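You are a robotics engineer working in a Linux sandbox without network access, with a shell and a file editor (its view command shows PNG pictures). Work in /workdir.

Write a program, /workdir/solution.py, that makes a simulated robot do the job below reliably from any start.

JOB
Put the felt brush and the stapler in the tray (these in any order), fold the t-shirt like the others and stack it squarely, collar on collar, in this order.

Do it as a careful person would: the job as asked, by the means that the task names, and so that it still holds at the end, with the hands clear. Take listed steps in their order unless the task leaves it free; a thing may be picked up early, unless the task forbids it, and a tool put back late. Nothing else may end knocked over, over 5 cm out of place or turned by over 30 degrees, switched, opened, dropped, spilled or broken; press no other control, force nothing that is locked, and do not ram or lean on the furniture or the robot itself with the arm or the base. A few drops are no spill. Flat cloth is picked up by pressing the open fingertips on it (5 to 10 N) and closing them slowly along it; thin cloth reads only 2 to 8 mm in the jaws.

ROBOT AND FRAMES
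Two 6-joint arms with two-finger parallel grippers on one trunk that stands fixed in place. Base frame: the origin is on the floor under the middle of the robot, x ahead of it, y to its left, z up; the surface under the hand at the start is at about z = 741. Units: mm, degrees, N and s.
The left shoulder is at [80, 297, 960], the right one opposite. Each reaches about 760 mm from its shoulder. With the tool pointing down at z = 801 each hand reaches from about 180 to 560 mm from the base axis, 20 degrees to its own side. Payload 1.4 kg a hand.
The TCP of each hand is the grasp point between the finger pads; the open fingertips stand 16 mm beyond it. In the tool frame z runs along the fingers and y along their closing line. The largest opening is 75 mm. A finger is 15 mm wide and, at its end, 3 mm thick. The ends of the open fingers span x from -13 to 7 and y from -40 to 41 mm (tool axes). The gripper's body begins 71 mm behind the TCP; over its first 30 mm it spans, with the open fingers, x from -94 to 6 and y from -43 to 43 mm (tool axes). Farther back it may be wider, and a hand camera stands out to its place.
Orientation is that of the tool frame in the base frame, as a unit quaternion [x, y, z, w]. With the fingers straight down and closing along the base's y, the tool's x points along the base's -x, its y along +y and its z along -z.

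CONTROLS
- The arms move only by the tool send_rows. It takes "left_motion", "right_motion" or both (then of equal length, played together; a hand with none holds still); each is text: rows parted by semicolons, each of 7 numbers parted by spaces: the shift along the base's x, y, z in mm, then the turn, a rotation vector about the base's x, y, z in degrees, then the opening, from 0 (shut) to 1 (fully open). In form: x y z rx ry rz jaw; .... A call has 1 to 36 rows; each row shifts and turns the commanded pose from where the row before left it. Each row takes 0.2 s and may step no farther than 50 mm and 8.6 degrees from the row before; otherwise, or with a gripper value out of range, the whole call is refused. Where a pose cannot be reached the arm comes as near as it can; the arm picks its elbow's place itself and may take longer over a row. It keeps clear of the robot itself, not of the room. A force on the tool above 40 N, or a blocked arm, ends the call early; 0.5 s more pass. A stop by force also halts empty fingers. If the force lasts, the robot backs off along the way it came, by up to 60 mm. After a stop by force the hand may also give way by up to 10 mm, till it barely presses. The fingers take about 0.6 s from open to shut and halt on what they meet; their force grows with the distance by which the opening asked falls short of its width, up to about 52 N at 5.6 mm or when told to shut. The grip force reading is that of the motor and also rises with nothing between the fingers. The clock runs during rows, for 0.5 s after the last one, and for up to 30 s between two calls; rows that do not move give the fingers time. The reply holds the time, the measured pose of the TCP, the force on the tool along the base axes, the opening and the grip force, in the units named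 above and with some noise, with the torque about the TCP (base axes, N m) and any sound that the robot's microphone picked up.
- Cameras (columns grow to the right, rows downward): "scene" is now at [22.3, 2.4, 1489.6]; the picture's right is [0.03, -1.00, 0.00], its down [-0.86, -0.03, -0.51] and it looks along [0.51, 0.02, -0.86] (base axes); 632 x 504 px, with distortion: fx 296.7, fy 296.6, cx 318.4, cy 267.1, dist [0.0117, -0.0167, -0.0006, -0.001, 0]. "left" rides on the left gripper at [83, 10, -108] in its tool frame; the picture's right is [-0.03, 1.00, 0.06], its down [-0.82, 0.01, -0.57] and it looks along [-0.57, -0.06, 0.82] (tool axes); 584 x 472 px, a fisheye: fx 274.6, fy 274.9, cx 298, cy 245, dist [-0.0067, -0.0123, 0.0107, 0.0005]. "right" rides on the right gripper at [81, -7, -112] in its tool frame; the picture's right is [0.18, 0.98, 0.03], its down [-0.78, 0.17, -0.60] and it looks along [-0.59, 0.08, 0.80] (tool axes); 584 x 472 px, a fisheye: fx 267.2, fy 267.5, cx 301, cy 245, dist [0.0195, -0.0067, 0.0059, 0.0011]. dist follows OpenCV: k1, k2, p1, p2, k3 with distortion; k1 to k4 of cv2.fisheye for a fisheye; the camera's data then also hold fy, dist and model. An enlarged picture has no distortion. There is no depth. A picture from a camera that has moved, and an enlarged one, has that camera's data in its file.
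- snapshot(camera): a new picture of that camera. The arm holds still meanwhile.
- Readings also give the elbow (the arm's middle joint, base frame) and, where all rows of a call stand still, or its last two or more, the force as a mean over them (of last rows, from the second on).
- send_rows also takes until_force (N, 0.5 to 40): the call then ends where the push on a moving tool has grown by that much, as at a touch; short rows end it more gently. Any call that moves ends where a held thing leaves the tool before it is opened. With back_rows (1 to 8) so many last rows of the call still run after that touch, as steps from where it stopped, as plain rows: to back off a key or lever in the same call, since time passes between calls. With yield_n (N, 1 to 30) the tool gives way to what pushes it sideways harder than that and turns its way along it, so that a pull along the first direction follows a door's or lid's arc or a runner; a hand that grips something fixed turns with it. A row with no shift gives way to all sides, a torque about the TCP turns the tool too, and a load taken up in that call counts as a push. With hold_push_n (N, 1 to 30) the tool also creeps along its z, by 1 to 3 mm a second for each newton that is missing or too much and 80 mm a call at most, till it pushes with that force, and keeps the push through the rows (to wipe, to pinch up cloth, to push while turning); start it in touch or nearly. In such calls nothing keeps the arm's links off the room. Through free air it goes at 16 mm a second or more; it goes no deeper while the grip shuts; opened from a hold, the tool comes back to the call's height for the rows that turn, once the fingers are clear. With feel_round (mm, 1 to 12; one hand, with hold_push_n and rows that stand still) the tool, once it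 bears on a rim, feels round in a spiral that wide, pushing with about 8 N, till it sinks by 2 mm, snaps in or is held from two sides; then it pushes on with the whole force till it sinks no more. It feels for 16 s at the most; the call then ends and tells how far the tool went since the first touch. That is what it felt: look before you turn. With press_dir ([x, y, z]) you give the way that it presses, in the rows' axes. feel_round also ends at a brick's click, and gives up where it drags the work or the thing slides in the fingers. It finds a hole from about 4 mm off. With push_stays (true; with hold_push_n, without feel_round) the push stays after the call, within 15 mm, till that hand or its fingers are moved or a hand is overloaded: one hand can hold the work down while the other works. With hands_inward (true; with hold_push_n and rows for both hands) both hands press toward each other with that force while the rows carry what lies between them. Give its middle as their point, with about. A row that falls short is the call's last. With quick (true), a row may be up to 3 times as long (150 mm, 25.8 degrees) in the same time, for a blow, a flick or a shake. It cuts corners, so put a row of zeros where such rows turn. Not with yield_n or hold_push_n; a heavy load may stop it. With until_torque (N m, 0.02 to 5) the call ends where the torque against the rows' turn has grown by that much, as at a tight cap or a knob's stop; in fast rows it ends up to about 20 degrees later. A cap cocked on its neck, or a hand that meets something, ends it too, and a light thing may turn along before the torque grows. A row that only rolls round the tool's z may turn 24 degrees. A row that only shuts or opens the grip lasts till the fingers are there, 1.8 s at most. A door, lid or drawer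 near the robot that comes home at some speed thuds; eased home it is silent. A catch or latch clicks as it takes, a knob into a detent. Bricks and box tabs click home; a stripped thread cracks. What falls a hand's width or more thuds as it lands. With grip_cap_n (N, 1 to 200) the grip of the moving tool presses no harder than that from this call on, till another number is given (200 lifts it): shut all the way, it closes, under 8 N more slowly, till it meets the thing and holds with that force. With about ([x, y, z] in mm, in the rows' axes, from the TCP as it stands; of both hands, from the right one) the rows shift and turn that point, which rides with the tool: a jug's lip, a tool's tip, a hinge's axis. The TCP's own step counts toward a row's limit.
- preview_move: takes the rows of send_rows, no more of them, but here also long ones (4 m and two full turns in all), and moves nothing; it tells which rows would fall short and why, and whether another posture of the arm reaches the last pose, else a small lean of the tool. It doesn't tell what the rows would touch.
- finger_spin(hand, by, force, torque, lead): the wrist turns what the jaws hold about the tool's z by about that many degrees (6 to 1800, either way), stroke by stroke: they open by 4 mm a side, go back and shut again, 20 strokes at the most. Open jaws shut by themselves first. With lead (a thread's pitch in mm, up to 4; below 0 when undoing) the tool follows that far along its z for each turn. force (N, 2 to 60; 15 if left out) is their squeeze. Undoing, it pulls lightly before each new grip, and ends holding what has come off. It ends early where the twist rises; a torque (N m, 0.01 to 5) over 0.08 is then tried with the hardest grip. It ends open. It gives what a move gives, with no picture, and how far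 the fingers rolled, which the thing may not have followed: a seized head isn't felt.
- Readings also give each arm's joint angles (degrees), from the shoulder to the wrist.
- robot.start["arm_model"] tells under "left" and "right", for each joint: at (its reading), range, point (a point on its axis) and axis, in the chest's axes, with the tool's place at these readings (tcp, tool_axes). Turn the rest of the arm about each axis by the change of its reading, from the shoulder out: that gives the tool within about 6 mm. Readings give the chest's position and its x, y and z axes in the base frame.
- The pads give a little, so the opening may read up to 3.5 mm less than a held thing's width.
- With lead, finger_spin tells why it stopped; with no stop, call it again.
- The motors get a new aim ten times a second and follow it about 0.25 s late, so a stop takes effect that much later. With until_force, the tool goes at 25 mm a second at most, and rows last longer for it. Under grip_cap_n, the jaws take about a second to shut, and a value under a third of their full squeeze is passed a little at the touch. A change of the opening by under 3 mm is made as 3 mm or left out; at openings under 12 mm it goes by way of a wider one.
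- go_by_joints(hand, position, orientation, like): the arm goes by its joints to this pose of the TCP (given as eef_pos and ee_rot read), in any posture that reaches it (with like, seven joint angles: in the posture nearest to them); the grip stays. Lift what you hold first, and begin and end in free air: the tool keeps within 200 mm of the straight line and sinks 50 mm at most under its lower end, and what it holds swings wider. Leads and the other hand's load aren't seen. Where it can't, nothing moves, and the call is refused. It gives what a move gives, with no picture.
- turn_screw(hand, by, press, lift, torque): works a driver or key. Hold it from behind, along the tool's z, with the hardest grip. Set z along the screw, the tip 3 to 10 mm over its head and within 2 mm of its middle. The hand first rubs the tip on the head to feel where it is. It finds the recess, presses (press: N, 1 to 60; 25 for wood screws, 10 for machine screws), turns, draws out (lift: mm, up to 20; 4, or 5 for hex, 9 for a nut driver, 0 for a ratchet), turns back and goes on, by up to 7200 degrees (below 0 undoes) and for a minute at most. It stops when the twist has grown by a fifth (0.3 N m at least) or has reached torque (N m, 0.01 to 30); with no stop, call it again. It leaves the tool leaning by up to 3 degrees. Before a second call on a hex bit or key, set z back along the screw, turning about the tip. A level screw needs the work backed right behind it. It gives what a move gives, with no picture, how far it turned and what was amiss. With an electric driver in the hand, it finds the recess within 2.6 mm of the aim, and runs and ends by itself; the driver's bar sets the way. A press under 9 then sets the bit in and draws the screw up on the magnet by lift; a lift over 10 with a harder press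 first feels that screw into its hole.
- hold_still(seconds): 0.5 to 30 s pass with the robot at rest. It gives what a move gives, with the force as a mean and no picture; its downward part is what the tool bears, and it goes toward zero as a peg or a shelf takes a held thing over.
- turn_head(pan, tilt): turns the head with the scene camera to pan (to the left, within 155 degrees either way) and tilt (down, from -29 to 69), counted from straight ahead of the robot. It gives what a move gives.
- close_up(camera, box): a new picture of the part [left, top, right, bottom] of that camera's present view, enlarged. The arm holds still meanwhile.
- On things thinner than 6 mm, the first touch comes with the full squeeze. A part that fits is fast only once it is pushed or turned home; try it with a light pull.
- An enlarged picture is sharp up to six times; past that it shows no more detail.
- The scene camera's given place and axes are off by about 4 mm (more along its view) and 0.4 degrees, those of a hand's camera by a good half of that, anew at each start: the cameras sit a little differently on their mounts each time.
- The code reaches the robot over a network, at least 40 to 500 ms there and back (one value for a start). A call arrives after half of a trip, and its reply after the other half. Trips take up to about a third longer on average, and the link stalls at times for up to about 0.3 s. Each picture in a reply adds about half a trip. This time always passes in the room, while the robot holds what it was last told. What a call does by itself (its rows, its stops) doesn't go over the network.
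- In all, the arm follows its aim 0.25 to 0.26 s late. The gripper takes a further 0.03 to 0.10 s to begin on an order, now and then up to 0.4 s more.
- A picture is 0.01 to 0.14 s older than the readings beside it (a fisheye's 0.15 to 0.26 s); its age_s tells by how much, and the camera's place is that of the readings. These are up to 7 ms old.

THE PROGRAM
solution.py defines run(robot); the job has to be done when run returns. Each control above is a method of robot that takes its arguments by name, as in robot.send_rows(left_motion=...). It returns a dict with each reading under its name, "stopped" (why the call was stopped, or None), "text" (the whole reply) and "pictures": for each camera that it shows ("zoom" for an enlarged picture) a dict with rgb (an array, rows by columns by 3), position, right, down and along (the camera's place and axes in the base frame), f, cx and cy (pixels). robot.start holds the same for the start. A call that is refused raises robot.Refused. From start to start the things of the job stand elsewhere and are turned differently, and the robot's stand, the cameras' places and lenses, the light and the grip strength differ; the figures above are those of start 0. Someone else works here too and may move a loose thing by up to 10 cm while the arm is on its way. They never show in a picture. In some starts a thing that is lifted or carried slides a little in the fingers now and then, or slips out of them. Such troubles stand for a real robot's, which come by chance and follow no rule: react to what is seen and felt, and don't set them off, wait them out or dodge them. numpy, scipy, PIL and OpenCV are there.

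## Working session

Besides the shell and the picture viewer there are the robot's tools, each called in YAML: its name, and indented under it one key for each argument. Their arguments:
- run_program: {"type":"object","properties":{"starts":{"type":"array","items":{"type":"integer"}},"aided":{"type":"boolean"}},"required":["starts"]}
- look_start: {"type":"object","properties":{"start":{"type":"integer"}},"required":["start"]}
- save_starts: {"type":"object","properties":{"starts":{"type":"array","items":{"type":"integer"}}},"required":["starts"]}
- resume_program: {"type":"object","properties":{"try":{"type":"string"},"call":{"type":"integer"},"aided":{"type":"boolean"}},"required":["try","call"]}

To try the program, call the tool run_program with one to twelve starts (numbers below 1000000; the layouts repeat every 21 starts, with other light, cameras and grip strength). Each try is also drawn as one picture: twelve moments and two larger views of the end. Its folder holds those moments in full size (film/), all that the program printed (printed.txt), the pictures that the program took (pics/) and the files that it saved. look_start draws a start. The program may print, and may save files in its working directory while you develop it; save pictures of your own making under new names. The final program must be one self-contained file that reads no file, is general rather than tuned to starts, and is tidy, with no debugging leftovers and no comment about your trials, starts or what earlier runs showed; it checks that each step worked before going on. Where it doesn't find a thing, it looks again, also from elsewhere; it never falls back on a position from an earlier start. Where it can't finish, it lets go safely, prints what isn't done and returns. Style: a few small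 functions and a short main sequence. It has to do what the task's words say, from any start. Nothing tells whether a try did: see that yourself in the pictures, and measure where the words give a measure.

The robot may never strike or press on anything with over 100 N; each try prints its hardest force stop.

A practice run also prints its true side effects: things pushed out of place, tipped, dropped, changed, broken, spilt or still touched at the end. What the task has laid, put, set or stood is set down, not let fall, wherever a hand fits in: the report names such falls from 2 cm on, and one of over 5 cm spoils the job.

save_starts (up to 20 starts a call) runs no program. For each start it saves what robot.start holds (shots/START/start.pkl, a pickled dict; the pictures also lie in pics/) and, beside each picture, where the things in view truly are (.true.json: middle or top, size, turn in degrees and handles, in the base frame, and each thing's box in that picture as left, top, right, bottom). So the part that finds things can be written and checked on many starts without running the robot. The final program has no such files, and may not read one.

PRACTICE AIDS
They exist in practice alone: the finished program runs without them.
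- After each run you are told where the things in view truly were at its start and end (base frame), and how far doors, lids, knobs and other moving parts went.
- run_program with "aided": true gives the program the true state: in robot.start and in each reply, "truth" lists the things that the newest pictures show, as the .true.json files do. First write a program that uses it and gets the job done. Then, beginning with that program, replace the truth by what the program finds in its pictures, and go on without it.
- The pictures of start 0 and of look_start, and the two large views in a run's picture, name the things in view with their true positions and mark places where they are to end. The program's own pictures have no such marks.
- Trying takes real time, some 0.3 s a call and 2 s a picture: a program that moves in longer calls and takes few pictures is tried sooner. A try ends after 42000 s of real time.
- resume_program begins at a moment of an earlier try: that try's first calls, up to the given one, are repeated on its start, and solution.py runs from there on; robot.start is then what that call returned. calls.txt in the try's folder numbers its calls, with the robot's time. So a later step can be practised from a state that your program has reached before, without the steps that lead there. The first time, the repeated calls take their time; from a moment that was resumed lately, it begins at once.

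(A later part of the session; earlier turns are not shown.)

```bash
cd /workdir && wc -l src/*.py dev/*.py && cat build.sh && cat src/1_arms.py
```

```text
  235 src/1_arms.py
  273 src/2_see.py
   80 src/3_things.py
  109 src/4_pile.py
  125 src/5_shirt.py
  140 dev/arms.py
   19 dev/dbg.py
   49 dev/e1.py
   80 dev/e2.py
  103 dev/e3.py
   92 dev/e4.py
   71 dev/exp.py
   25 dev/fake.py
   31 dev/s_height.py
   29 dev/s_probe.py
   38 dev/s_probe2.py
   10 dev/s_things.py
   72 dev/see.py
   69 dev/wrap.py
 1650 total
#!/bin/bash
# build.sh [stage]  (no argument: final; "all": whole job with logging)
cd /workdir
if [ -z "$1" ]; then cat src/*.py > solution.py
elif [ "$1" = all ]; then cat src/*.py dev/wrap.py > solution.py
else cat src/*.py dev/s_$1.py dev/wrap.py > solution.py; fi
python3 -m py_compile solution.py && wc -l solution.py
"""Put the brush and the stapler in the tray, fold the t-shirt and stack it on its pile.

The shirt lies face up, so every fold goes underneath: it is lifted along the fold line and laid
down again. The last fold takes both hands and is made on the pile, which is therefore slid into
their common reach and afterwards back to its place.
"""
import re
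from collections import namedtuple

import cv2
import numpy as np
from scipy import ndimage, optimize
from scipy.spatial.transform import Rotation as Rot


class Stuck(Exception):
    """A step cannot be finished."""


# ---------------------------------------------------------------- geometry
UP = np.array([0.0, 0.0, 1.0])


def wrap(angle, period=360.0):
    return (angle + period / 2) % period - period / 2


def heading(v):
    return np.degrees(np.arctan2(v[..., 1], v[..., 0]))


def toward(angle):
    return np.stack([np.cos(np.radians(angle)), np.sin(np.radians(angle))], -1)


def norm(v):
    return np.linalg.norm(v, axis=-1)


def columns(*values):
    return np.stack(np.broadcast_arrays(*values), -1).astype(float)


def combinations(*ranges):
    return columns(*np.meshgrid(*ranges, indexing="ij")).reshape(-1, len(ranges))


def at(xy, z):
    return columns(np.asarray(xy)[..., 0], np.asarray(xy)[..., 1], z)


def placed(pose, u, v):
    """The point u ahead and v to the left of a pose (x, y, heading) on the table."""
    return pose[..., :2] + columns(u) * toward(pose[..., 2]) + columns(v) * toward(pose[..., 2] + 90)


def local(pose, points):
    d = points[..., :2] - pose[:2]
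    return d @ toward(pose[2]), d @ toward(pose[2] + 90)


class Box(namedtuple("Box", "pose length width top")):
    def corners(self):
        return placed(self.pose, np.array([1, 1, -1, -1]) * self.length / 2, np.array([1, -1, -1, 1]) * self.width / 2)

    def gap(self, points):
        u, v = local(self.pose, points)
        return np.max([abs(u) - self.length / 2, abs(v) - self.width / 2, points[..., 2] - self.top], 0)


# ---------------------------------------------------------------- arms
SIDE = {"left": 1, "right": -1}
BASE = {hand: np.array([60.0, 300.0 * side]) for hand, side in SIDE.items()}
PLATE = Box(np.array([40.0, 0, 0]), 220, 810, 895)
FULL = 75.0


def tool(yaw, lean=0.0, roll=0.0):
    """Fingers down and closing across the heading yaw; their tips lean that way and roll to its left."""
    return Rot.from_euler("yxz", columns(180.0 - np.asarray(lean), roll, yaw), degrees=True)


def hand_points(tip, rot, points):
    return tip[..., None, :] + (np.asarray(points) - [0, 0, 16]) @ np.swapaxes(rot.as_matrix(), -1, -2)


def hand_gap(tip, rot, opening, boxes):
    """Least room between the boxes and the fingers, the gripper's body or its camera."""
    edges = [(7, 3, 16), (-13, 3, 16), (7, 11, 0), (-29, 11, 0), (7, 19, -16), (-45, 19, -16), (7, 36, -48), (-92, 36, -42)]
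    parts = np.array([(x, side * (opening / 2 + y), z, 0) for x, flare, z in edges for y in (0, flare) for side in (1, -1)]
                     + [(7, 0, -55, 0), (83, 0, -108, 24), (-44, 0, -120, 45)])
    points = hand_points(tip, rot, parts[:, :3])
    return np.min([box.gap(points) - parts[:, 3] for box in boxes], (0, -1))


def joint_margin(hand, tip, rot):
    """Degrees left to the nearest joint limit with the fingertips at this pose; below zero out of reach."""
    x, y, z = np.moveaxis(rot.as_matrix(), -1, 0)
    wrist = tip - 182.4 * z - 44.0 * x - at(BASE[hand], 960)
    out = at(toward(heading(wrist)), 0)
    pitch = np.arctan2((z * out).sum(-1), -z[..., 2])
    normal = columns(np.cos(pitch)) * out + columns(np.sin(pitch)) * UP
    r, h = norm(wrist[..., :2]) - 20.0 - 74.0 * np.sin(pitch), wrist[..., 2] + 74.0 * np.cos(pitch)
    bend = np.arccos(np.clip((r * r + h * h - 264.0 ** 2 - 252.2 ** 2) / (2 * 264.0 * 252.2), -1, 1))
    shoulder = np.arctan2(r, h) - np.arctan2(252.2 * np.sin(bend), 264.0 + 252.2 * np.cos(bend))
    shoulder, elbow, pitch, swing, roll = np.degrees([
        shoulder, bend + 0.24, pitch, np.arcsin(np.cross(out, z)[..., 2].clip(-1, 1)),
        np.arctan2((y * normal).sum(-1), -(x * normal).sum(-1))])
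    return np.min([118 - shoulder, 175 - elbow, elbow - 30, 88 - abs(180 - pitch - shoulder - elbow),
                   88 - abs(swing), 118 - abs(roll)], 0)


def clearance(hand, tip, rot, opening):
    """How well the arm takes a pose: the degrees left in its joints or the mm left to the robot's plate."""
    balls = np.array([(68, 0, -113, 45), (-52, 0, -122, 52)] + [(x, side * (opening / 2 + 19), z, radius) for side in (1, -1)
                                                                for x, z, radius in ((-75, -58, 31), (5, -35, 23))])
    return np.minimum(joint_margin(hand, tip, rot), (PLATE.gap(hand_points(tip, rot, balls[:, :3])) - balls[:, 3]).min(-1))


def reaches(hand, tip, rot):
    return clearance(hand, tip, rot, FULL) > 7


def leaned(hand, tip, rot, opening, margin):
    """The orientation near rot, leaning out or in, with which the fingertips get to their place with that clearance."""
    angles = np.arange(-69, 91, 1.5)
    axis = at(toward(heading(tip[:2] - BASE[hand]) - 90), 0)
    trials = Rot.from_rotvec(np.outer(angles, axis), degrees=True) * rot
    return trials[int(np.argmax(np.minimum(clearance(hand, tip, trials, opening), margin) - 0.1 * abs(angles)))]


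def spread(paths, openings, step, margin):
    """Closely spaced poses, equally many for each hand, along their paths of (place, orientation)."""
    poses = {hand: [] for hand in paths}
    for legs in zip(*[zip(path, path[1:]) for path in paths.values()]):
        changes = [(q - p, (s * r.inv()).as_rotvec()) for (p, r), (q, s) in legs]
        count = int(max(max(norm(shift) / step, norm(turn) / 0.11) for shift, turn in changes)) + 1
        for hand, ((p, r), _), (shift, turn) in zip(paths, legs, changes):
            poses[hand] += [(p + shift * part, leaned(hand, p + shift * part, Rot.from_rotvec(turn * part) * r, openings[hand], margin))
                            for part in np.arange(1, count + 1) / count]
    return poses


def steps_through(tip, rot, poses):
    """The shifts and turns of the TCP that lead from a pose of the fingertips through the others."""
    steps, tcp = [], tip - rot.apply([0, 0, 16])
    for p, r in poses:
        turn = (r * rot.inv()).as_rotvec(degrees=True)
        turn *= 8.5 / max(norm(turn), 8.5)
        rot = Rot.from_rotvec(turn, degrees=True) * rot
        shift = p - rot.apply([0, 0, 16]) - tcp
        shift *= 49.5 / max(norm(shift), 49.5)
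        tcp = tcp + shift
        steps.append([*shift, *turn])
    return steps


class Arms:
    """Both arms: their latest readings and their moves. Places are those of the fingertips."""

    def __init__(self, robot):
        self.robot, self.state = robot, dict(robot.start)
        self.opening = {hand: FULL for hand in SIDE}

    def rot(self, hand):
        return Rot.from_quat(self.state[hand + "_ee_rot"])

    def tip(self, hand):
        return self.state[hand + "_eef_pos"] + self.rot(hand).apply([0, 0, 16])

    def width(self, hand):
        return self.state[hand + "_width"]

    def send(self, steps, **options):
        """Play each hand's steps; gives the number of those left over after a stop or a row that fell short."""
        count = len(next(iter(steps.values())))
        for first in range(0, count, 36):
            rows = {hand + "_motion": ";".join(" ".join("%.3f" % v for v in [*step, self.opening[hand] / FULL])
                                               for step in steps[hand][first:first + 36]) for hand in steps}
            self.state.update(self.robot.send_rows(**rows, **options))
            if self.state["stopped"] or "short by" in self.state["text"]:
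                row = re.search(r"row (\d+)", self.state["text"])
                return count - first - (int(row.group(1)) if row else 0)
        return 0

    def move(self, paths, step=30.0, margin=5.0):
        """Pass each hand's (place, orientation) pairs together, starting in free air; tells whether all arrived."""
        poses = spread({hand: [(self.tip(hand), self.rot(hand)), *path] for hand, path in paths.items()}, self.opening, step, margin)
        for _ in range(6):
            left_over = self.send({hand: steps_through(self.tip(hand), self.rot(hand), poses[hand]) for hand in paths})
            astray = self.state["stopped"] or any(norm(self.tip(hand) - poses[hand][::-1][left_over % len(poses[hand])][0]) > 50 for hand in paths)
            if astray or not left_over:
                return not astray
            poses = {hand: poses[hand][-left_over:] for hand in paths}
        return False

    def shift(self, shifts, count=3):
        """A plain shift, also out of a touch, where the command lies beyond the readings."""
        self.send({hand: [[*np.divide(d, count), 0, 0, 0]] * count for hand, d in shifts.items()})

    def grip(self, hands, opening, count=1, **options):
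        self.opening.update({hand: min(opening, FULL) for hand in hands})
        self.send({hand: [[0] * 6] * count for hand in hands}, **options)

    def rest(self, seconds):
        self.state.update(self.robot.hold_still(seconds=seconds))

    def press(self, hands, force):
        """Creep down till the fingertips rest on what is below."""
        for _ in range(8):
            before = {hand: self.tip(hand)[2] for hand in hands}
            self.send({hand: [[0] * 6] * 3 for hand in hands}, hold_push_n=force, press_dir=[0, 0, -1])
            if all(before[hand] - self.tip(hand)[2] < 2 and self.state[hand + "_force"][2] > 0.6 * force for hand in hands):
                return
        raise Stuck("the fingers found nothing to press on")

    def travel(self, goals, opening):
        """Take empty hands to their (place, orientation), passing high above the table."""
        paths = {}
        for hand, (p, r) in goals.items():
            self.opening[hand] = opening
            middle = (self.tip(hand) + p)[:2] / 2 - BASE[hand]
            paths[hand] = [(at(self.tip(hand), max(self.tip(hand)[2], 880)), self.rot(hand)),
                           (at(BASE[hand] + max(norm(middle), 280) * toward(heading(middle)), 925), tool(heading(middle))),
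                           (at(p, max(p[2], 870)), r), (p, r)]
        return self.move(paths, 42)

    def park(self, hands=("right", "left")):
        """Take the hands out of the camera's view."""
        goals = {hand: (np.array([170.0, 560 * SIDE[hand], 945]), tool(60 * SIDE[hand])) for hand in hands}
        for group in [hands] + [[hand] for hand in hands] * 2:
            away = {hand: goals[hand] for hand in group if norm(self.tip(hand) - goals[hand][0]) > 40}
            if away:
                self.travel(away, 45)
```

```bash
cd /workdir && cat src/2_see.py
```

```text
# ---------------------------------------------------------------- pictures
CELL = 2.0
GRID = columns(*np.meshgrid(np.arange(960, 90, -CELL), np.arange(830, -680, -CELL), indexing="ij"))


def project(cam, points):
    d = points - cam["position"]
    x, y, z = d @ cam["right"], d @ cam["down"], d @ cam["along"]
    k = cam.get("dist")
    if cam.get("model") == "fisheye":
        angle = np.arctan2(np.hypot(x, y), z)
        scale = angle * np.polyval([*k[::-1], 1], angle ** 2) / (np.hypot(x, y) + 1e-9)
    else:
        scale = (1 if k is None else np.polyval([k[4], k[1], k[0], 1], (x * x + y * y) / z ** 2)) / z
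    return columns(cam["cx"] + cam["f"] * x * scale, cam["cy"] + cam.get("fy", cam["f"]) * y * scale)


def top_view(cam, z):
    """The picture as seen from straight above on GRID, true for what lies at height z."""
    uv = project(cam, at(GRID, z)).astype(np.float32)
    return cv2.remap(cv2.GaussianBlur(np.float32(cam["rgb"]), (0, 0), 0.7), uv[..., 0], uv[..., 1], cv2.INTER_LINEAR) + 2


def cast(cam, points, z):
    """Where points show in the top view for height z."""
    eye = np.array(cam["position"])
    return eye[:2] + (points[:, :2] - eye[:2]) * (z - eye[2]) / (points[:, 2:] - eye[2])


def lookup(image, points):
    cells = np.round((GRID[0, 0] - points[..., :2]) / CELL).astype(int).clip(0, np.array(GRID.shape[:2]) - 1)
    return image[cells[..., 0], cells[..., 1]]


def drawn(polygon, convex=True):
    cells = np.round((GRID[0, 0] - polygon)[:, ::-1] / CELL).astype(np.int32)
    return cv2.fillPoly(np.zeros(GRID.shape[:2], np.uint8), [cv2.convexHull(cells) if convex else cells], 1) > 0


def distance(mask):
    return cv2.distanceTransform(np.uint8(~mask), cv2.DIST_L2, 5).clip(0, 1000) * CELL


def grown(mask, mm):
    return distance(mask) <= mm if mm > 0 else distance(~mask) > -mm


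def blobs(mask, least, most=np.inf):
    """The connected parts of a mask whose area (mm2) is in this range, largest first."""
    count, labels, stats, _ = cv2.connectedComponentsWithStats(np.uint8(mask))
    return [labels == i for i in sorted(range(1, count), key=lambda i: -stats[i, 4]) if least <= stats[i, 4] * CELL ** 2 <= most]


def table_colour(view):
    middle = view[(abs(GRID - [480, 100]) < [290, 480]).all(-1) & (view.sum(-1) > 20)]
    return np.median(middle[middle[:, 2] >= np.percentile(middle[:, 2], 75)], 0)


def cloth_mask(view, table):
    """Where the blue-green cloth is, with its print filled in."""
    soft = cv2.GaussianBlur(view, (0, 0), 1.0) / table
    teal, light = np.log((0.7 * soft[..., 1] + 0.3 * soft[..., 2]) / soft[..., 0]), (view / table).mean(-1)
    level = max(np.percentile(teal[light > 0.08], 98), 0.3)
    core = grown(grown((teal > 0.55 * level) & (light > 0.05) & (light < 0.75), -4), 4)
    mask = core | (grown(core, 5) & (light < 0.65) & (teal > 0.3 * level))
    return ndimage.binary_fill_holes(grown(grown(mask, 3), -3))


def warm_mask(view, table, least):
    """Where something brown or red is."""
    soft = cv2.GaussianBlur(view, (0, 0), 0.8) / table + 0.04
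    return grown(grown(np.log(soft[..., 0] / soft[..., 1:].min(-1)) > least, -4), 4)


def block(u, v, z, bevel=0.0):
    """The corners of a block that spans these ranges, with its upright edges cut off."""
    inward = np.array([bevel, -bevel])
    return np.vstack([combinations(u + inward, v, z), combinations(u, v + inward, z)])


def fit_solid(cam, z, parts, angles, give):
    """Misfit, pose and stretch (length, width) of a solid on the table, from its convex parts' (mask, points)."""
    ways = toward(np.arange(0, 360, 10)).T
    seen = [(GRID[mask] @ ways).max(0) for mask, _ in parts]

    def misfit(x):
        shown = [cast(cam, at(placed(x, p[:, 0] * x[3], p[:, 1] * x[4]), z + p[:, 2]), z) for _, p in parts]
        clear = [(PLATE.gap(at(cast(cam, at(s, z), PLATE.top), 0)) > 6)[(s @ ways).argmax(0)] for s in shown]
        excess = [(s @ ways).max(0) - reach for s, reach in zip(shown, seen)]
        return np.hstack([np.where(c, e, np.minimum(e, 0)) for c, e in zip(clear, excess)] + [(x[3:] - 1) / give])

    fits = [optimize.least_squares(misfit, [*GRID[parts[0][0]].mean(0), angle, 1, 1], loss="soft_l1", f_scale=2.0,
                                   x_scale=[1, 1, 1, 0.01, 0.01], max_nfev=30) for angle in angles]
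    best = min(fits, key=lambda fit: fit.cost)
    return best.cost, best.x[:3], best.x[3:]


def long_axis(mask):
    return heading(np.linalg.eigh(np.cov(GRID[mask].T))[1][:, 1])


# ---------------------------------------------------------------- the things
TRAY = block([-108, 108], [-72, 72], [0, 28], 2)
BRUSH = block([-60, 60], [-19, 19], [16, 33], 4)
STAPLER_BASE = block([-75, 75], [-19, 19], [0, 7], 7)
STAPLER_ARM = block([-62, 75], [-16, 16], [31, 46], 6) @ [[1, 0, 0.12], [0, 1, 0], [0, 0, 1]]
PACKET = (244.0, 215.0)
PILE_TOP = 42.0
PILE = np.vstack([block([-120, 120], [-107, 107], [27, 36], 14), block([-110, 130], [-102, 112], [6, 15], 14)])
STACK = np.vstack([PILE, block([-120, 120], [-107, 107], [46, 60], 14)])
SHIRT = np.array([(0, 182), (292, 184), (277, 219), (386, 275), (452, 167), (500, 58), (484, 0)], float)
SHIRT = np.vstack([SHIRT, SHIRT[-2::-1] * [1, -1]])
PRINT = (338.5, 81.0, 134.0)


def find_tray(cam, z, table):
    warm = ndimage.binary_fill_holes(warm_mask(top_view(cam, z), table, 0.16))
    for core in blobs(grown(warm, -42), 3000, 20000):
        if (abs(GRID[core].mean(0) - [420, -50]) < [260, 520]).all():
            outline = cv2.boxPoints(cv2.minAreaRect(np.float32(GRID[grown(core, 45)])))
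            _, pose, size = fit_solid(cam, z, [(warm & drawn(outline), TRAY)], [long_axis(core)], 0.03)
            return Box(at(pose, wrap(pose[2], 180)), 216 * size[0], 144 * size[1], z + 30)
    return None


def loose_things(cam, z, table, tray):
    """Masks of the small brown or red things outside the tray, the reddest last."""
    view = top_view(cam, z)
    in_tray = drawn(cast(cam, np.vstack([at(tray.corners(), z), at(tray.corners(), z + 45)]), z))
    beyond = warm_mask(view, table, 0.14) & ~in_tray
    found = [mask for mask in blobs(warm_mask(view, table, 0.35) & ~grown(in_tray, 2), 2200, 12000)
             if (abs(GRID[mask].mean(0) - [550, 80]) < [380, 650]).all() and beyond[grown(mask, 22) & ~grown(mask, 12)].mean() < 0.45]
    return sorted(found, key=lambda mask: np.median(view[mask][:, 0] / view[mask][:, 1]) * mask.sum() ** 0.5)


def coloured_part(view, table, rough):
    colour = np.median(view[grown(rough, -4)], 0) / table + 0.04
    parts = blobs(warm_mask(view, table, 0.55 * np.log(colour[0] / colour[1:].min())) & grown(rough, 8), 1500)
    return parts[0] if parts else rough


def fit_brush(cam, z, table, rough):
    mask = coloured_part(top_view(cam, z), table, rough)
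    _, pose, size = fit_solid(cam, z, [(mask, BRUSH)], [long_axis(mask)], 0.03)
    return Box(pose, 120 * size[0], 39, z + 35)


def fit_stapler(cam, z, table, rough):
    """The stapler, standing or lying on either side."""
    view = top_view(cam, z)
    arm = coloured_part(view, table, rough)
    black = grown(grown(((view / table).max(-1) < 0.36) & ~cloth_mask(view, table), -2), 2)
    whole = arm | (black & grown(arm, 50))
    fits = []
    for tilt in (0, 1, -1):
        turn, lift = Rot.from_euler("x", 90 * tilt, degrees=True), [0, 26 * tilt, 19 * abs(tilt)]
        parts = [(arm, turn.apply(STAPLER_ARM) + lift), (whole, turn.apply(np.vstack([STAPLER_ARM, STAPLER_BASE])) + lift)]
        cost, pose, size = fit_solid(cam, z, parts, long_axis(arm) + np.array([0, 180]), 0.02)
        fits.append((cost * (2 if tilt else 1), Box(pose, 150 * size[0], 54 if tilt else 38, z + (38 if tilt else 54))))
    return min(fits, key=lambda fit: fit[0])[1]


def find_shirt(cam, z, table):
    """Pose of the middle of the hem of the spread shirt; turned-over parts do not disturb the fit."""
    masks = blobs(cloth_mask(top_view(cam, z + 4), table), 120000)
    if not masks or not grown(masks[0], -125).any():
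        return None
    off = np.minimum(distance(masks[0]) + distance(~masks[0]), 12)
    u, v = np.vstack([np.linspace(a, b, int(norm(b - a) / 12), endpoint=False) for a, b in zip(SHIRT, np.roll(SHIRT, 1, 0))]).T
    middle = at(GRID[grown(masks[0], -125)].mean(0), 0)
    for span in (np.array([70, 50, 24]), np.array([6, 6, 2.4])):
        trials = middle + span * combinations(*[np.linspace(-1, 1, 21)] * 3)
        misfit = lookup(off, placed(trials[:, None], u - 250, v)).mean(1)
        middle = trials[misfit.argmin()]
    return at(placed(middle, -250, 0), middle[2]) if misfit.min() < 8 else None


def find_pile(cam, z, table, shirt, angle, solid=PILE):
    """Pose of the pile's top shirt; shirt masks the loose one, and angle is the pile's rough heading."""
    masks = blobs(grown(grown(cloth_mask(top_view(cam, z), table) & ~shirt, -10), 10), 35000)
    return fit_solid(cam, z, [(masks[0], solid)], angle + np.array([-20, 20]), 0.002)[1] if masks else None


def find_print(cam, z, table, rough):
    """Pose of the middle of the print on the shirt's chest."""
    view = top_view(cam, z)
    near = grown(cloth_mask(view, table), -14) & (norm(GRID - rough[:2]) < 140)
    red = cv2.GaussianBlur(view[..., 0], (0, 0), 0.7)[near]
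    if len(red) < 3000:
        return None
    middle, size, angle = cv2.minAreaRect(np.float32(GRID[near][red >= np.percentile(red, [50, 99.3]).mean()]))
    return at(middle, rough[2] + wrap(angle - rough[2], 90)) if norm(np.sort(size) - PRINT[1:]) < 25 else None


def find_fingertips(cam, z, table, tip, rot):
    """Where the shut fingertips that stand on the bare table are in the picture."""
    way = toward(heading(tip[:2] - cast(cam, (tip - rot.apply([0, 0, 40]))[None], z)[0]))
    dark = blobs(((top_view(cam, z) / table).mean(-1) < 0.55) & (norm(GRID - tip[:2]) < 36), 150)
    if not dark:
        return None
    points = GRID[dark[0]]
    return project(cam, at(points[points @ way > (points @ way).max() - 5].mean(0), z))


def corrected(cam, error):
    axes = np.array([cam["right"], cam["down"], cam["along"]])
    right, down, along = Rot.from_rotvec(error[3:], degrees=True).as_matrix() @ axes
    return dict(cam, position=cam["position"] + error[:3] @ axes, right=right, down=down, along=along)


class Scene:
    """The scene camera. A view is a picture together with the table's height and colour."""

    def __init__(self, robot):
        self.robot, self.z, self.error, self.head = robot, 741.0, np.zeros(6), None

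    def look(self, head=(0, 62)):
        if head != self.head:
            self.head = head
            self.robot.turn_head(pan=head[0], tilt=head[1])
        self.cam = corrected(self.robot.snapshot(camera="scene")["pictures"]["scene"], self.error)
        self.table = table_colour(top_view(self.cam, self.z))
        return self.cam, self.z, self.table

    def close_up(self, middle, radius):
        uv = project(self.cam, at(middle[:2] + radius * toward(np.arange(0, 360, 45)), self.z + 20))
        uv = uv.clip(0, np.array(self.cam["rgb"].shape[1::-1]) - 1)
        reply = self.robot.close_up(camera="scene", box=[int(v) for v in (*uv.min(0), *uv.max(0))])
        return corrected(reply["pictures"]["zoom"], self.error), self.z, self.table

    def find(self, name, finder):
        for head in ((0, 62), (12, 56), (-12, 66)):
            found = finder(self.look(head))
            if found is not None:
                return found
        raise Stuck("cannot make out " + name)

    def boxes(self, *things):
        return [Box(np.zeros(3), 4000, 4000, self.z), *things]


def find_layout(view):
    tray, hem = find_tray(*view), find_shirt(*view)
    pile = None if hem is None else find_pile(*view, grown(drawn(placed(hem, *SHIRT.T), convex=False), 10), 0)
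    return None if tray is None or pile is None else (tray, hem, Box(pile, *PACKET, view[1] + PILE_TOP + 3))


def touch_table(arms, scene):
    """Feel the table's height, and correct the camera's data by where it sees the fingertips."""
    tray, hem, pile = scene.find("the tray, the shirt and its pile", find_layout)
    bare = distance((top_view(scene.cam, scene.z) / scene.table).min(-1) < 0.68)
    bare *= (GRID[..., 0] > 290) & (GRID[..., 1] > tray.pose[1]) & (GRID[..., 1] < pile.pose[1])
    heights, sightings = [], []
    for hand, side in SIDE.items():
        room = bare * (norm(GRID - BASE[hand]) < 460) * (side * local(hem, GRID)[1] > 0)
        spot = GRID[np.unravel_index(room.argmax(), room.shape)]
        arms.travel({hand: (at(spot, scene.z + 18), tool(0, 0, -22 * side))}, 0)
        arms.press([hand], 3)
        tip, view = arms.tip(hand), scene.close_up(spot, 110)
        heights.append(tip[2] - 1.5)
        pixel = find_fingertips(view[0], heights[-1], view[2], tip, arms.rot(hand))
        if pixel is not None:
            sightings.append((view[0], tip, pixel))
        arms.shift({hand: 70 * UP})
        arms.park([hand])

    def misfit(error):
        return np.hstack([(project(corrected(cam, error), tip) - pixel) * norm(tip - cam["position"]) / cam["f"] / 3.0
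                          for cam, tip, pixel in sightings] + [error / [4, 4, 6, 0.4, 0.4, 0.4]])

    scene.z, scene.error = np.mean(heights), optimize.least_squares(misfit, scene.error).x
```

```bash
cd /workdir && cat src/3_things.py
```

```text
# ---------------------------------------------------------------- brush and stapler
def plan_grasp(hand, thing, goal, rise, boxes):
    """The best pair of hand poses that take the thing and set it down at the pose goal, higher by rise."""
    u, depth, flip, skew, lean, roll = combinations(
        np.linspace(-1, 1, 9) * (thing.length / 2 - 20), [6, 12, 18], [0, 180], np.arange(-32, 33, 8),
        np.arange(-15, 61, 5), np.arange(-24, 25, 8)).T
    take, put = tool(thing.pose[2] + flip + skew, lean, roll), tool(goal[2], lean)
    start = at(placed(thing.pose, np.where(flip, -u, u), 0), thing.top - 11) + take.apply(columns(0, 0, depth))
    end = at(placed(goal, u, 0), thing.top - 11 + rise) + put.apply(columns(0, 0, depth))
    play, room = hand_gap(start, take, FULL, [thing]), hand_gap(start, take, FULL, boxes)
    usable = (play > 5) & (room > 2) & reaches(hand, start, take) & reaches(hand, end, put)
    cost = 0.5 * abs(u) - 1.5 * depth + 0.6 * abs(skew) + 0.2 * abs(lean) + abs(roll) - 2 * play - 2 * np.minimum(room, 6)
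    best = int(np.argmin(np.where(usable, cost, np.inf)))
    return (hand, (start[best], take[best]), (end[best], put[best])) if usable.any() else None


def flat_spot(cam, z, table):
    """The smoothest place that both hands reach."""
    shade = np.log(cv2.GaussianBlur(top_view(cam, z)[..., 1] / table[1], (0, 0), 1.5))
    creases = cv2.blur(np.hypot(*np.gradient(shade)) ** 2, (50, 90))
    allowed = (abs(GRID - [370, 0]) < [35, 120]).all(-1)
    return GRID[allowed][creases[allowed].argmin()]


def still_there(arms, hand, thing):
    view = top_view(arms.robot.snapshot(camera=hand)["pictures"][hand], thing.top - 8)
    warm = grown(warm_mask(view, table_colour(view), 0.35), 10)
    return lookup(warm, placed(thing.pose, np.linspace(-0.4, 0.4, 20) * thing.length, 0)).mean() > 0.65


def carry_thing(arms, thing, hand, take, put, look_again):
    """Take the thing and carry it low to its goal; where that fails it is brought back."""
    (start, rot), (end, end_rot) = take, put
    swung = BASE[hand] + (0.75 * norm(start[:2] - BASE[hand]) + 0.25 * norm(end[:2] - BASE[hand])) * toward(
        heading((start + end)[:2] / 2 - BASE[hand]))
    way = [(at(p, start[2] + 44), r) for p, r in (take, (swung, Rot.concatenate([rot, end_rot]).mean()), put)]
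    ready = arms.travel({hand: (start + 25 * UP - rot.apply([0, 0, 45]), rot)}, FULL)
    if not ready or (look_again and not still_there(arms, hand, thing)):
        return
    if arms.move({hand: [take]}, 14) and arms.tip(hand)[2] < start[2] + 10:
        arms.grip([hand], 0, 2)
    if 22 < arms.width(hand) < 62:
        arms.shift({hand: 40 * UP})
        there = arms.move({hand: way}, 28) and arms.move({hand: [put]}, 10) and arms.tip(hand)[2] < end[2] + 16
        if not there and arms.width(hand) > 22:
            arms.shift({hand: 40 * UP})
            arms.move({hand: [*way[::-1], take]}, 20)
    arms.grip([hand], max(arms.width(hand), thing.width) + 10, 2)
    arms.shift({hand: 75 * UP})


def put_in_tray(arms, scene, name, pile):
    """Bring a thing to its side of the tray; by way of the middle where the right hand cannot do it in one go."""
    fit, others, side = {"the brush": (fit_brush, 1, -1), "the stapler": (fit_stapler, 0, 1)}[name]
    delivered, last = False, None

    def locate(view):
        tray = find_tray(*view)
        masks = loose_things(*view, tray) if tray else []
        if len(masks) > others:
            rough = masks[-1 - others]
            return tray, fit(*scene.close_up(GRID[rough].mean(0), 140), rough), flat_spot(*view)
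        return (tray, None, None) if tray and delivered else None

    for _ in range(9):
        tray, thing, middle = scene.find(name, locate)
        if thing is None:
            return
        aside = 26 if side > 0 else 41 - tray.width / 2
        routes = [("right", at(placed(tray.pose, u * (tray.length - thing.length), aside), tray.pose[2]), 5) for u in (0.05, 0.2)]
        routes += [(hand, at(middle, -turn * SIDE[hand]), 3) for hand in ("right", "left") for turn in (0, 20, 40)]
        plan = next(filter(None, (plan_grasp(hand, thing, goal, rise, scene.boxes(tray, pile)) for hand, goal, rise in routes)), None)
        if plan is None:
            raise Stuck(name + " is out of reach")
        carry_thing(arms, thing, *plan, look_again=last is None or norm(thing.pose[:2] - last) > 10)
        delivered, last = tray.gap(at(plan[2][0], 0)) < 0, thing.pose[:2]
        arms.park()
    raise Stuck(name + " did not get into the tray")
```

```bash
cd /workdir && cat src/4_pile.py src/5_shirt.py
```

```text
# ---------------------------------------------------------------- sliding the pile
# A push is its way in the pile's frame, its degrees of turn per mm and the hand's skew. The hand stands open and
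# square to the pile; where the wrist cannot roll that far, it pushes shut and askew, which is less certain.
PUSHES = np.vstack([combinations([0, 90, 180, 270], np.linspace(-0.42, 0.42, 9), [0]), combinations([270], [0, 0.15, 0.3], [-40])])
# The hand's lean and its cost: fingertips that lean toward the pile spare what lies on it.
PUSH_LEANS = np.array([(-16, 0), (-8, 1), (0, 4), (8, 9), (16, 16), (0, np.inf)])
SPACING = np.array([15.0, 15.0, 5.0])
HOPELESS = 4000.0


def pushed(poses, push, length):
    """Where a push leaves the pile; the fingers hardly grip its side, so it moves squarely ahead of them."""
    turn = push[1] * length
    return at(poses[..., :2] + columns(length * np.sinc(turn / 360)) * toward(poses[..., 2] + push[0] + turn / 2), poses[..., 2] + turn)


def pusher(poses, push, lean, z, back=0.0):
    """The left hand's pose with its open fingertips against the bulging side of the pile's lowest shirt."""
    way, turning, skew = push
    offset = -turning * (220 if skew else 105)
    side = placed(at(placed(poses, 9, 2), poses[..., 2] + way), -PACKET[int(way // 90 % 2)] / 2 - back, offset)
    return at(side, z + 4 + 0.15 * abs(lean)), tool(poses[..., 2] + way + 180 + skew - 0.12 * offset, lean)


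def push_leans(poses, push, z, margin):
    """For each pose of the pile, the best lean with which the hand reaches it for this push, and its cost."""
    leans = np.tile(PUSH_LEANS[-1], (len(poses), 1))
    for lean in PUSH_LEANS[:-1]:
        waiting = np.flatnonzero(leans[:, 1] == np.inf)
        if len(waiting):
            leans[waiting[clearance("left", *pusher(poses[waiting], push, lean[0], z, 10), FULL) > margin]] = lean
    return leans


class Pile:
    """The pile of folded shirts, and a lattice of its poses on which the pushes are planned."""

    def __init__(self, home, z):
        self.home, self.pose, self.z = home, home, z
        self.origin = home - np.ceil((home - [225, 150, -35]) / SPACING) * SPACING
        self.lattice = self.origin + SPACING * columns(*np.indices((26, 34, 26)))
        self.poses = self.lattice.reshape(-1, 3)
        self.strain = [push_leans(self.poses, push, z, 10)[:, 1] for push in PUSHES]

    def cells(self, poses):
        return np.moveaxis((poses - self.origin) / SPACING, -1, 0)

    def nearest(self, poses):
        return np.ravel_multi_index(np.rint(self.cells(poses)).astype(int), self.lattice.shape[:3], mode="clip").astype(np.int32)

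    def efforts(self, room, care):
        """Cost per mm of each push at each pose; room maps the distance to what must not be touched."""
        rim = placed(self.poses[:, None], *(combinations([-1, 0, 1], [-1, 0, 1]) * PACKET / 2).T)
        free = (lookup(room, rim) > 12).all(1) & (self.poses[:, 0] > min(self.home[0], 320) - 20) & (self.poses[:, 1] < self.home[1] + 25)
        return [np.where(free & (lookup(room, pusher(self.poses, push, 0, self.z, 35)[0]) > 42),
                         2 + strain if push[2] else 0.3 + care * strain, np.inf).astype(np.float32)
                for push, strain in zip(PUSHES, self.strain)]

    def prospects(self, misfit, efforts):
        """The cost still to be expected after a push that aims at each pose, given that pushes stray."""
        passed = [self.nearest(pushed(self.poses, push, np.arange(0, 181, 15)[:, None])) for push in PUSHES]
        costs = [100 + 15 * np.cumsum(effort[cells], 0) for effort, cells in zip(efforts, passed)]
        value = np.minimum(misfit(self.poses), HOPELESS)
        for _ in range(8):
            expected = ndimage.gaussian_filter(value.reshape(self.lattice.shape[:3]), 0.7, mode="nearest")
            value = np.min([value] + [(cost + expected.ravel()[cells]).min(0) for cost, cells in zip(costs, passed)], 0)
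        return expected

    def best_push(self, prospects, efforts):
        lengths, options = np.arange(0, 181, 5), []
        for push, effort in zip(PUSHES, efforts):
            ends = pushed(self.pose, push, lengths)
            rate = ndimage.map_coordinates(np.minimum(effort, 30).reshape(prospects.shape), self.cells(ends), order=1, cval=30)
            costs = 100 + 5 * np.cumsum(rate) + ndimage.map_coordinates(prospects, self.cells(ends), order=1, cval=HOPELESS)
            options += [(cost, push, length) for cost, length, worst in zip(costs, lengths, np.maximum.accumulate(rate)) if length > 10 and worst < 24]
        return min(options, key=lambda option: option[0], default=(np.inf, None, 0))

    def push(self, arms, push, length):
        """The fingertips feel for the table first: only close above it do they meet the lowest shirt."""
        poses = pushed(self.pose, push, np.linspace(0, length, 2 + length // 30))
        leans = push_leans(poses, push, self.z, 4)[:, 0]
        tip, rot = pusher(poses[0], push, leans[0], self.z, 36)
        if arms.travel({"left": (tip + 16 * UP, rot)}, 0 if push[2] else FULL):
            arms.press(["left"], 3)
            floor = hand_points(arms.tip("left"), arms.rot("left"), combinations([-10, 7], np.array([-0.5, 0.5]) * arms.width("left"), [16]))[:, 2].min()
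            arms.shift({"left": 22 * UP}, 2)
            if floor < self.z + 20:
                arms.move({"left": [pusher(poses[0], push, leans[0], floor, 36)]
                           + [pusher(pose, push, lean, floor) for pose, lean in zip(poses, leans)]}, 16)
                self.pose = poses[-1]
            arms.move({"left": [(arms.tip("left") + at(-30 * toward(self.pose[2] + push[0]), 8), arms.rot("left"))]})
        arms.park(["left"])

    def slide(self, arms, scene, misfit, locate, room, care):
        """Push the pile and look where it has got to, till another push would not lessen its misfit; gives that."""
        efforts = self.efforts(room, care)
        prospects = self.prospects(misfit, efforts)
        for count in range(10):
            cost, push, length = self.best_push(prospects, efforts)
            if cost + 40 * count >= min(misfit(self.pose), HOPELESS):
                break
            self.push(arms, push, length)
            self.pose = scene.find("the pile", lambda view: locate(view, self.pose[2]))
        return misfit(self.pose)

    def displacement(self, poses):
        return 0.7 * norm((poses - self.home + [3, 0, 0]) * [1, 1, 2]) ** 2


# ---------------------------------------------------------------- the shirt
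SLANT = 62.0  # heading of shirt and pile for the last fold, at which the hands stand side by side
CROSS_FOLD = 244.0  # from the hem
SIDE_FOLD = 102.0  # from the middle


def pinch(arms, z, spots, openings, least):
    """Press the open fingertips on the cloth at each hand's (place, orientation) and close them till all hold it."""
    if not arms.travel({hand: (at(xy, z + 32), rot) for hand, (xy, rot) in spots.items()}, openings[0]):
        raise Stuck("the hands do not get to the shirt")
    for opening in openings:
        arms.opening.update({hand: opening for hand in spots})
        arms.move({hand: [(at(xy, z + 28), rot), (at(xy, z), rot)] for hand, (xy, rot) in spots.items()}, 15)
        arms.press(spots, 7)
        arms.grip(spots, 0, hold_push_n=7, press_dir=[0, 0, -1])
        arms.shift({hand: 40 * UP for hand in spots}, 2)
        spots = {hand: spot for hand, spot in spots.items() if arms.width(hand) < least[hand]}
        if not spots:
            return
        arms.grip(spots, opening)
    raise Stuck("the fingers get no hold of the shirt")


def carry_shirt(arms, paths, step):
    if not arms.move(paths, step, 14) or min(arms.width(hand) for hand in SIDE) < 0.8:
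        raise Stuck("the shirt could not be carried to its place")


def let_go(arms):
    arms.grip(SIDE, 21)
    for hand in ("right", "left"):
        arms.move({hand: [(arms.tip(hand) + 45 * UP - arms.rot(hand).apply([0, 0, 20]), arms.rot(hand))]})
        arms.park([hand])


def fold_in_half(arms, scene):
    """Lift the shirt across its middle and lay it down slanted, beside the tray, with its lower half underneath."""
    tray, hem, _ = scene.find("the tray, the shirt and its pile", find_layout)
    across = {hand: 158.0 * side for hand, side in SIDE.items()}
    start, end = at(placed(hem, CROSS_FOLD, 0), hem[2]), np.array([402.0, -190.0, SLANT])
    end[1] += max(local(end, tray.corners())[0].max() + 15, 0) / np.sin(np.radians(SLANT))
    yaw = {hand: max(start[2] - 90, heading(placed(start, 0, v) - BASE[hand]) - 100) for hand, v in across.items()}
    pinch(arms, scene.z, {hand: (placed(start, 0, v), tool(yaw[hand])) for hand, v in across.items()}, (48, 60, 72, 72),
          {"left": 1.3, "right": 1.3})
    ahead = at(placed(end, 295, 0), SLANT)
    line = [(start + (ahead - start) * part, 280 - 20 * part, part) for part in np.linspace(0, 1, 6)]
    line += [(at(placed(end, 55, 0), SLANT), 40, 1), (end, 18, 1)]
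    carry_shirt(arms, {hand: [(at(placed(pose, 0, v), scene.z + height), tool(yaw[hand] + (SLANT - 90 - yaw[hand]) * part))
                              for pose, height, part in line] for hand, v in across.items()}, 28)
    let_go(arms)
    return at(placed(end, 75, 0), SLANT)


def find_half(scene, rough):
    """The print's pose on the halved shirt, the shirt's mask, and how far it extends below and above the print."""
    def locate(view):
        chest = find_print(scene.close_up(rough, 190)[0], scene.z + 14, scene.table, rough)
        if chest is None:
            return None
        u, v = local(chest, GRID)
        mask = blobs(cloth_mask(top_view(view[0], scene.z + 8), scene.table) & (abs(u - 45) < 165) & (abs(v) < 290), 0)[0]
        return chest, mask, np.percentile(u[mask & (abs(abs(v) - 80) < 30)], [0.5, 99.5])

    return scene.find("the halved shirt", locate)


def folding_misfit(half, poses):
    """How badly these poses of the pile suit the last fold: it needs both hands, and room beyond the halved shirt."""
    chest, _, (_, far) = half
    x, y, angle = np.moveaxis(poses, -1, 0)
    gap = np.min([local(chest, placed(poses, -PACKET[0] / 2, side * PACKET[1] / 2))[0] for side in (1, -1)], 0) - far
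    excess = [np.maximum(420 - 3 * (angle - 56), 390) - x, x - 445, 3 * (56 - angle), 3 * (angle - 72), 30 - gap, y - 340]
    return 2 * (np.maximum(excess, 0) ** 2).sum(0) + np.maximum(y - 250, 0)


def fold_onto_pile(arms, scene, half, pile):
    """Lift the halved shirt along one side fold; lay its other side on the pile, and the rest back over it."""
    chest, _, (near, far) = half
    along, lean = {"right": near + 22, "left": 446 - PRINT[0]}, {"right": 27, "left": -12}
    pinch(arms, scene.z + 5, {hand: (placed(chest, u, SIDE_FOLD), tool(chest[2], lean[hand])) for hand, u in along.items()},
          (44, 56, 68, 75), {"right": 2.5, "left": 3.3})
    goal = at(placed(pile, -(near + far) / 2, 0), pile[2])
    lifting = [(chest, 40, 110, 0), (chest, 30, 360, 15), (goal, 72, 370, 15)]
    laying = [(goal, -140, 188, 0), (goal, -100, 195, 0), (goal, -45, 150, 8), (goal, 40, 70, 20), (goal, 88, 30, 20)]
    for line in (lifting, laying):
        carry_shirt(arms, {hand: [(at(placed(pose, u - 2 * SIDE[hand], v), scene.z + PILE_TOP + height), tool(pose[2], lean[hand], -roll))
                                  for pose, v, height, roll in line] for hand, u in along.items()}, 26)
        arms.rest(2)
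    let_go(arms)


def fold_and_stack(arms, scene):
    home = scene.find("the tray, the shirt and its pile", find_layout)[2].pose
    half = find_half(scene, fold_in_half(arms, scene))
    shirt = grown(half[1], 6)

    def locate_pile(view, angle):
        return find_pile(*view, shirt, angle)

    pile = scene.find("the pile", lambda view: locate_pile(view, home[2]))
    pile, off = slide_pile(arms, scene, pile, folding_places(half), locate_pile, distance(half[1]), PUSH_STYLES)
    fold_onto_pile(arms, scene, half, pile)
    nothing = np.zeros_like(shirt)
    seen = scene.find("the pile", lambda view: find_pile(*view, nothing, pile[2], STACK))
    scene.close_up(pile, 200)

    def locate_stack(view, angle):
        stack = find_pile(*view, nothing, angle, STACK)
        return None if stack is None else at(placed(stack, *local(seen, pile)), stack[2] + pile[2] - seen[2])

    goals = [*home, 0] + combinations([-14, -6], [-6, 6], [-4, 0, 4], [0])
    pile, off = slide_pile(arms, scene, pile, goals, locate_stack, distance(nothing), [style for style in PUSH_STYLES if style[1] != 12])
    scene.close_up(pile, 200)


def run(robot):
    arms, scene = Arms(robot), Scene(robot)
    arms.park()
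    touch_table(arms, scene)
    pile = scene.find("the tray, the shirt and its pile", find_layout)[2]
    put_in_tray(arms, scene, "the brush", pile)
    put_in_tray(arms, scene, "the stapler", pile)
    fold_and_stack(arms, scene)
```

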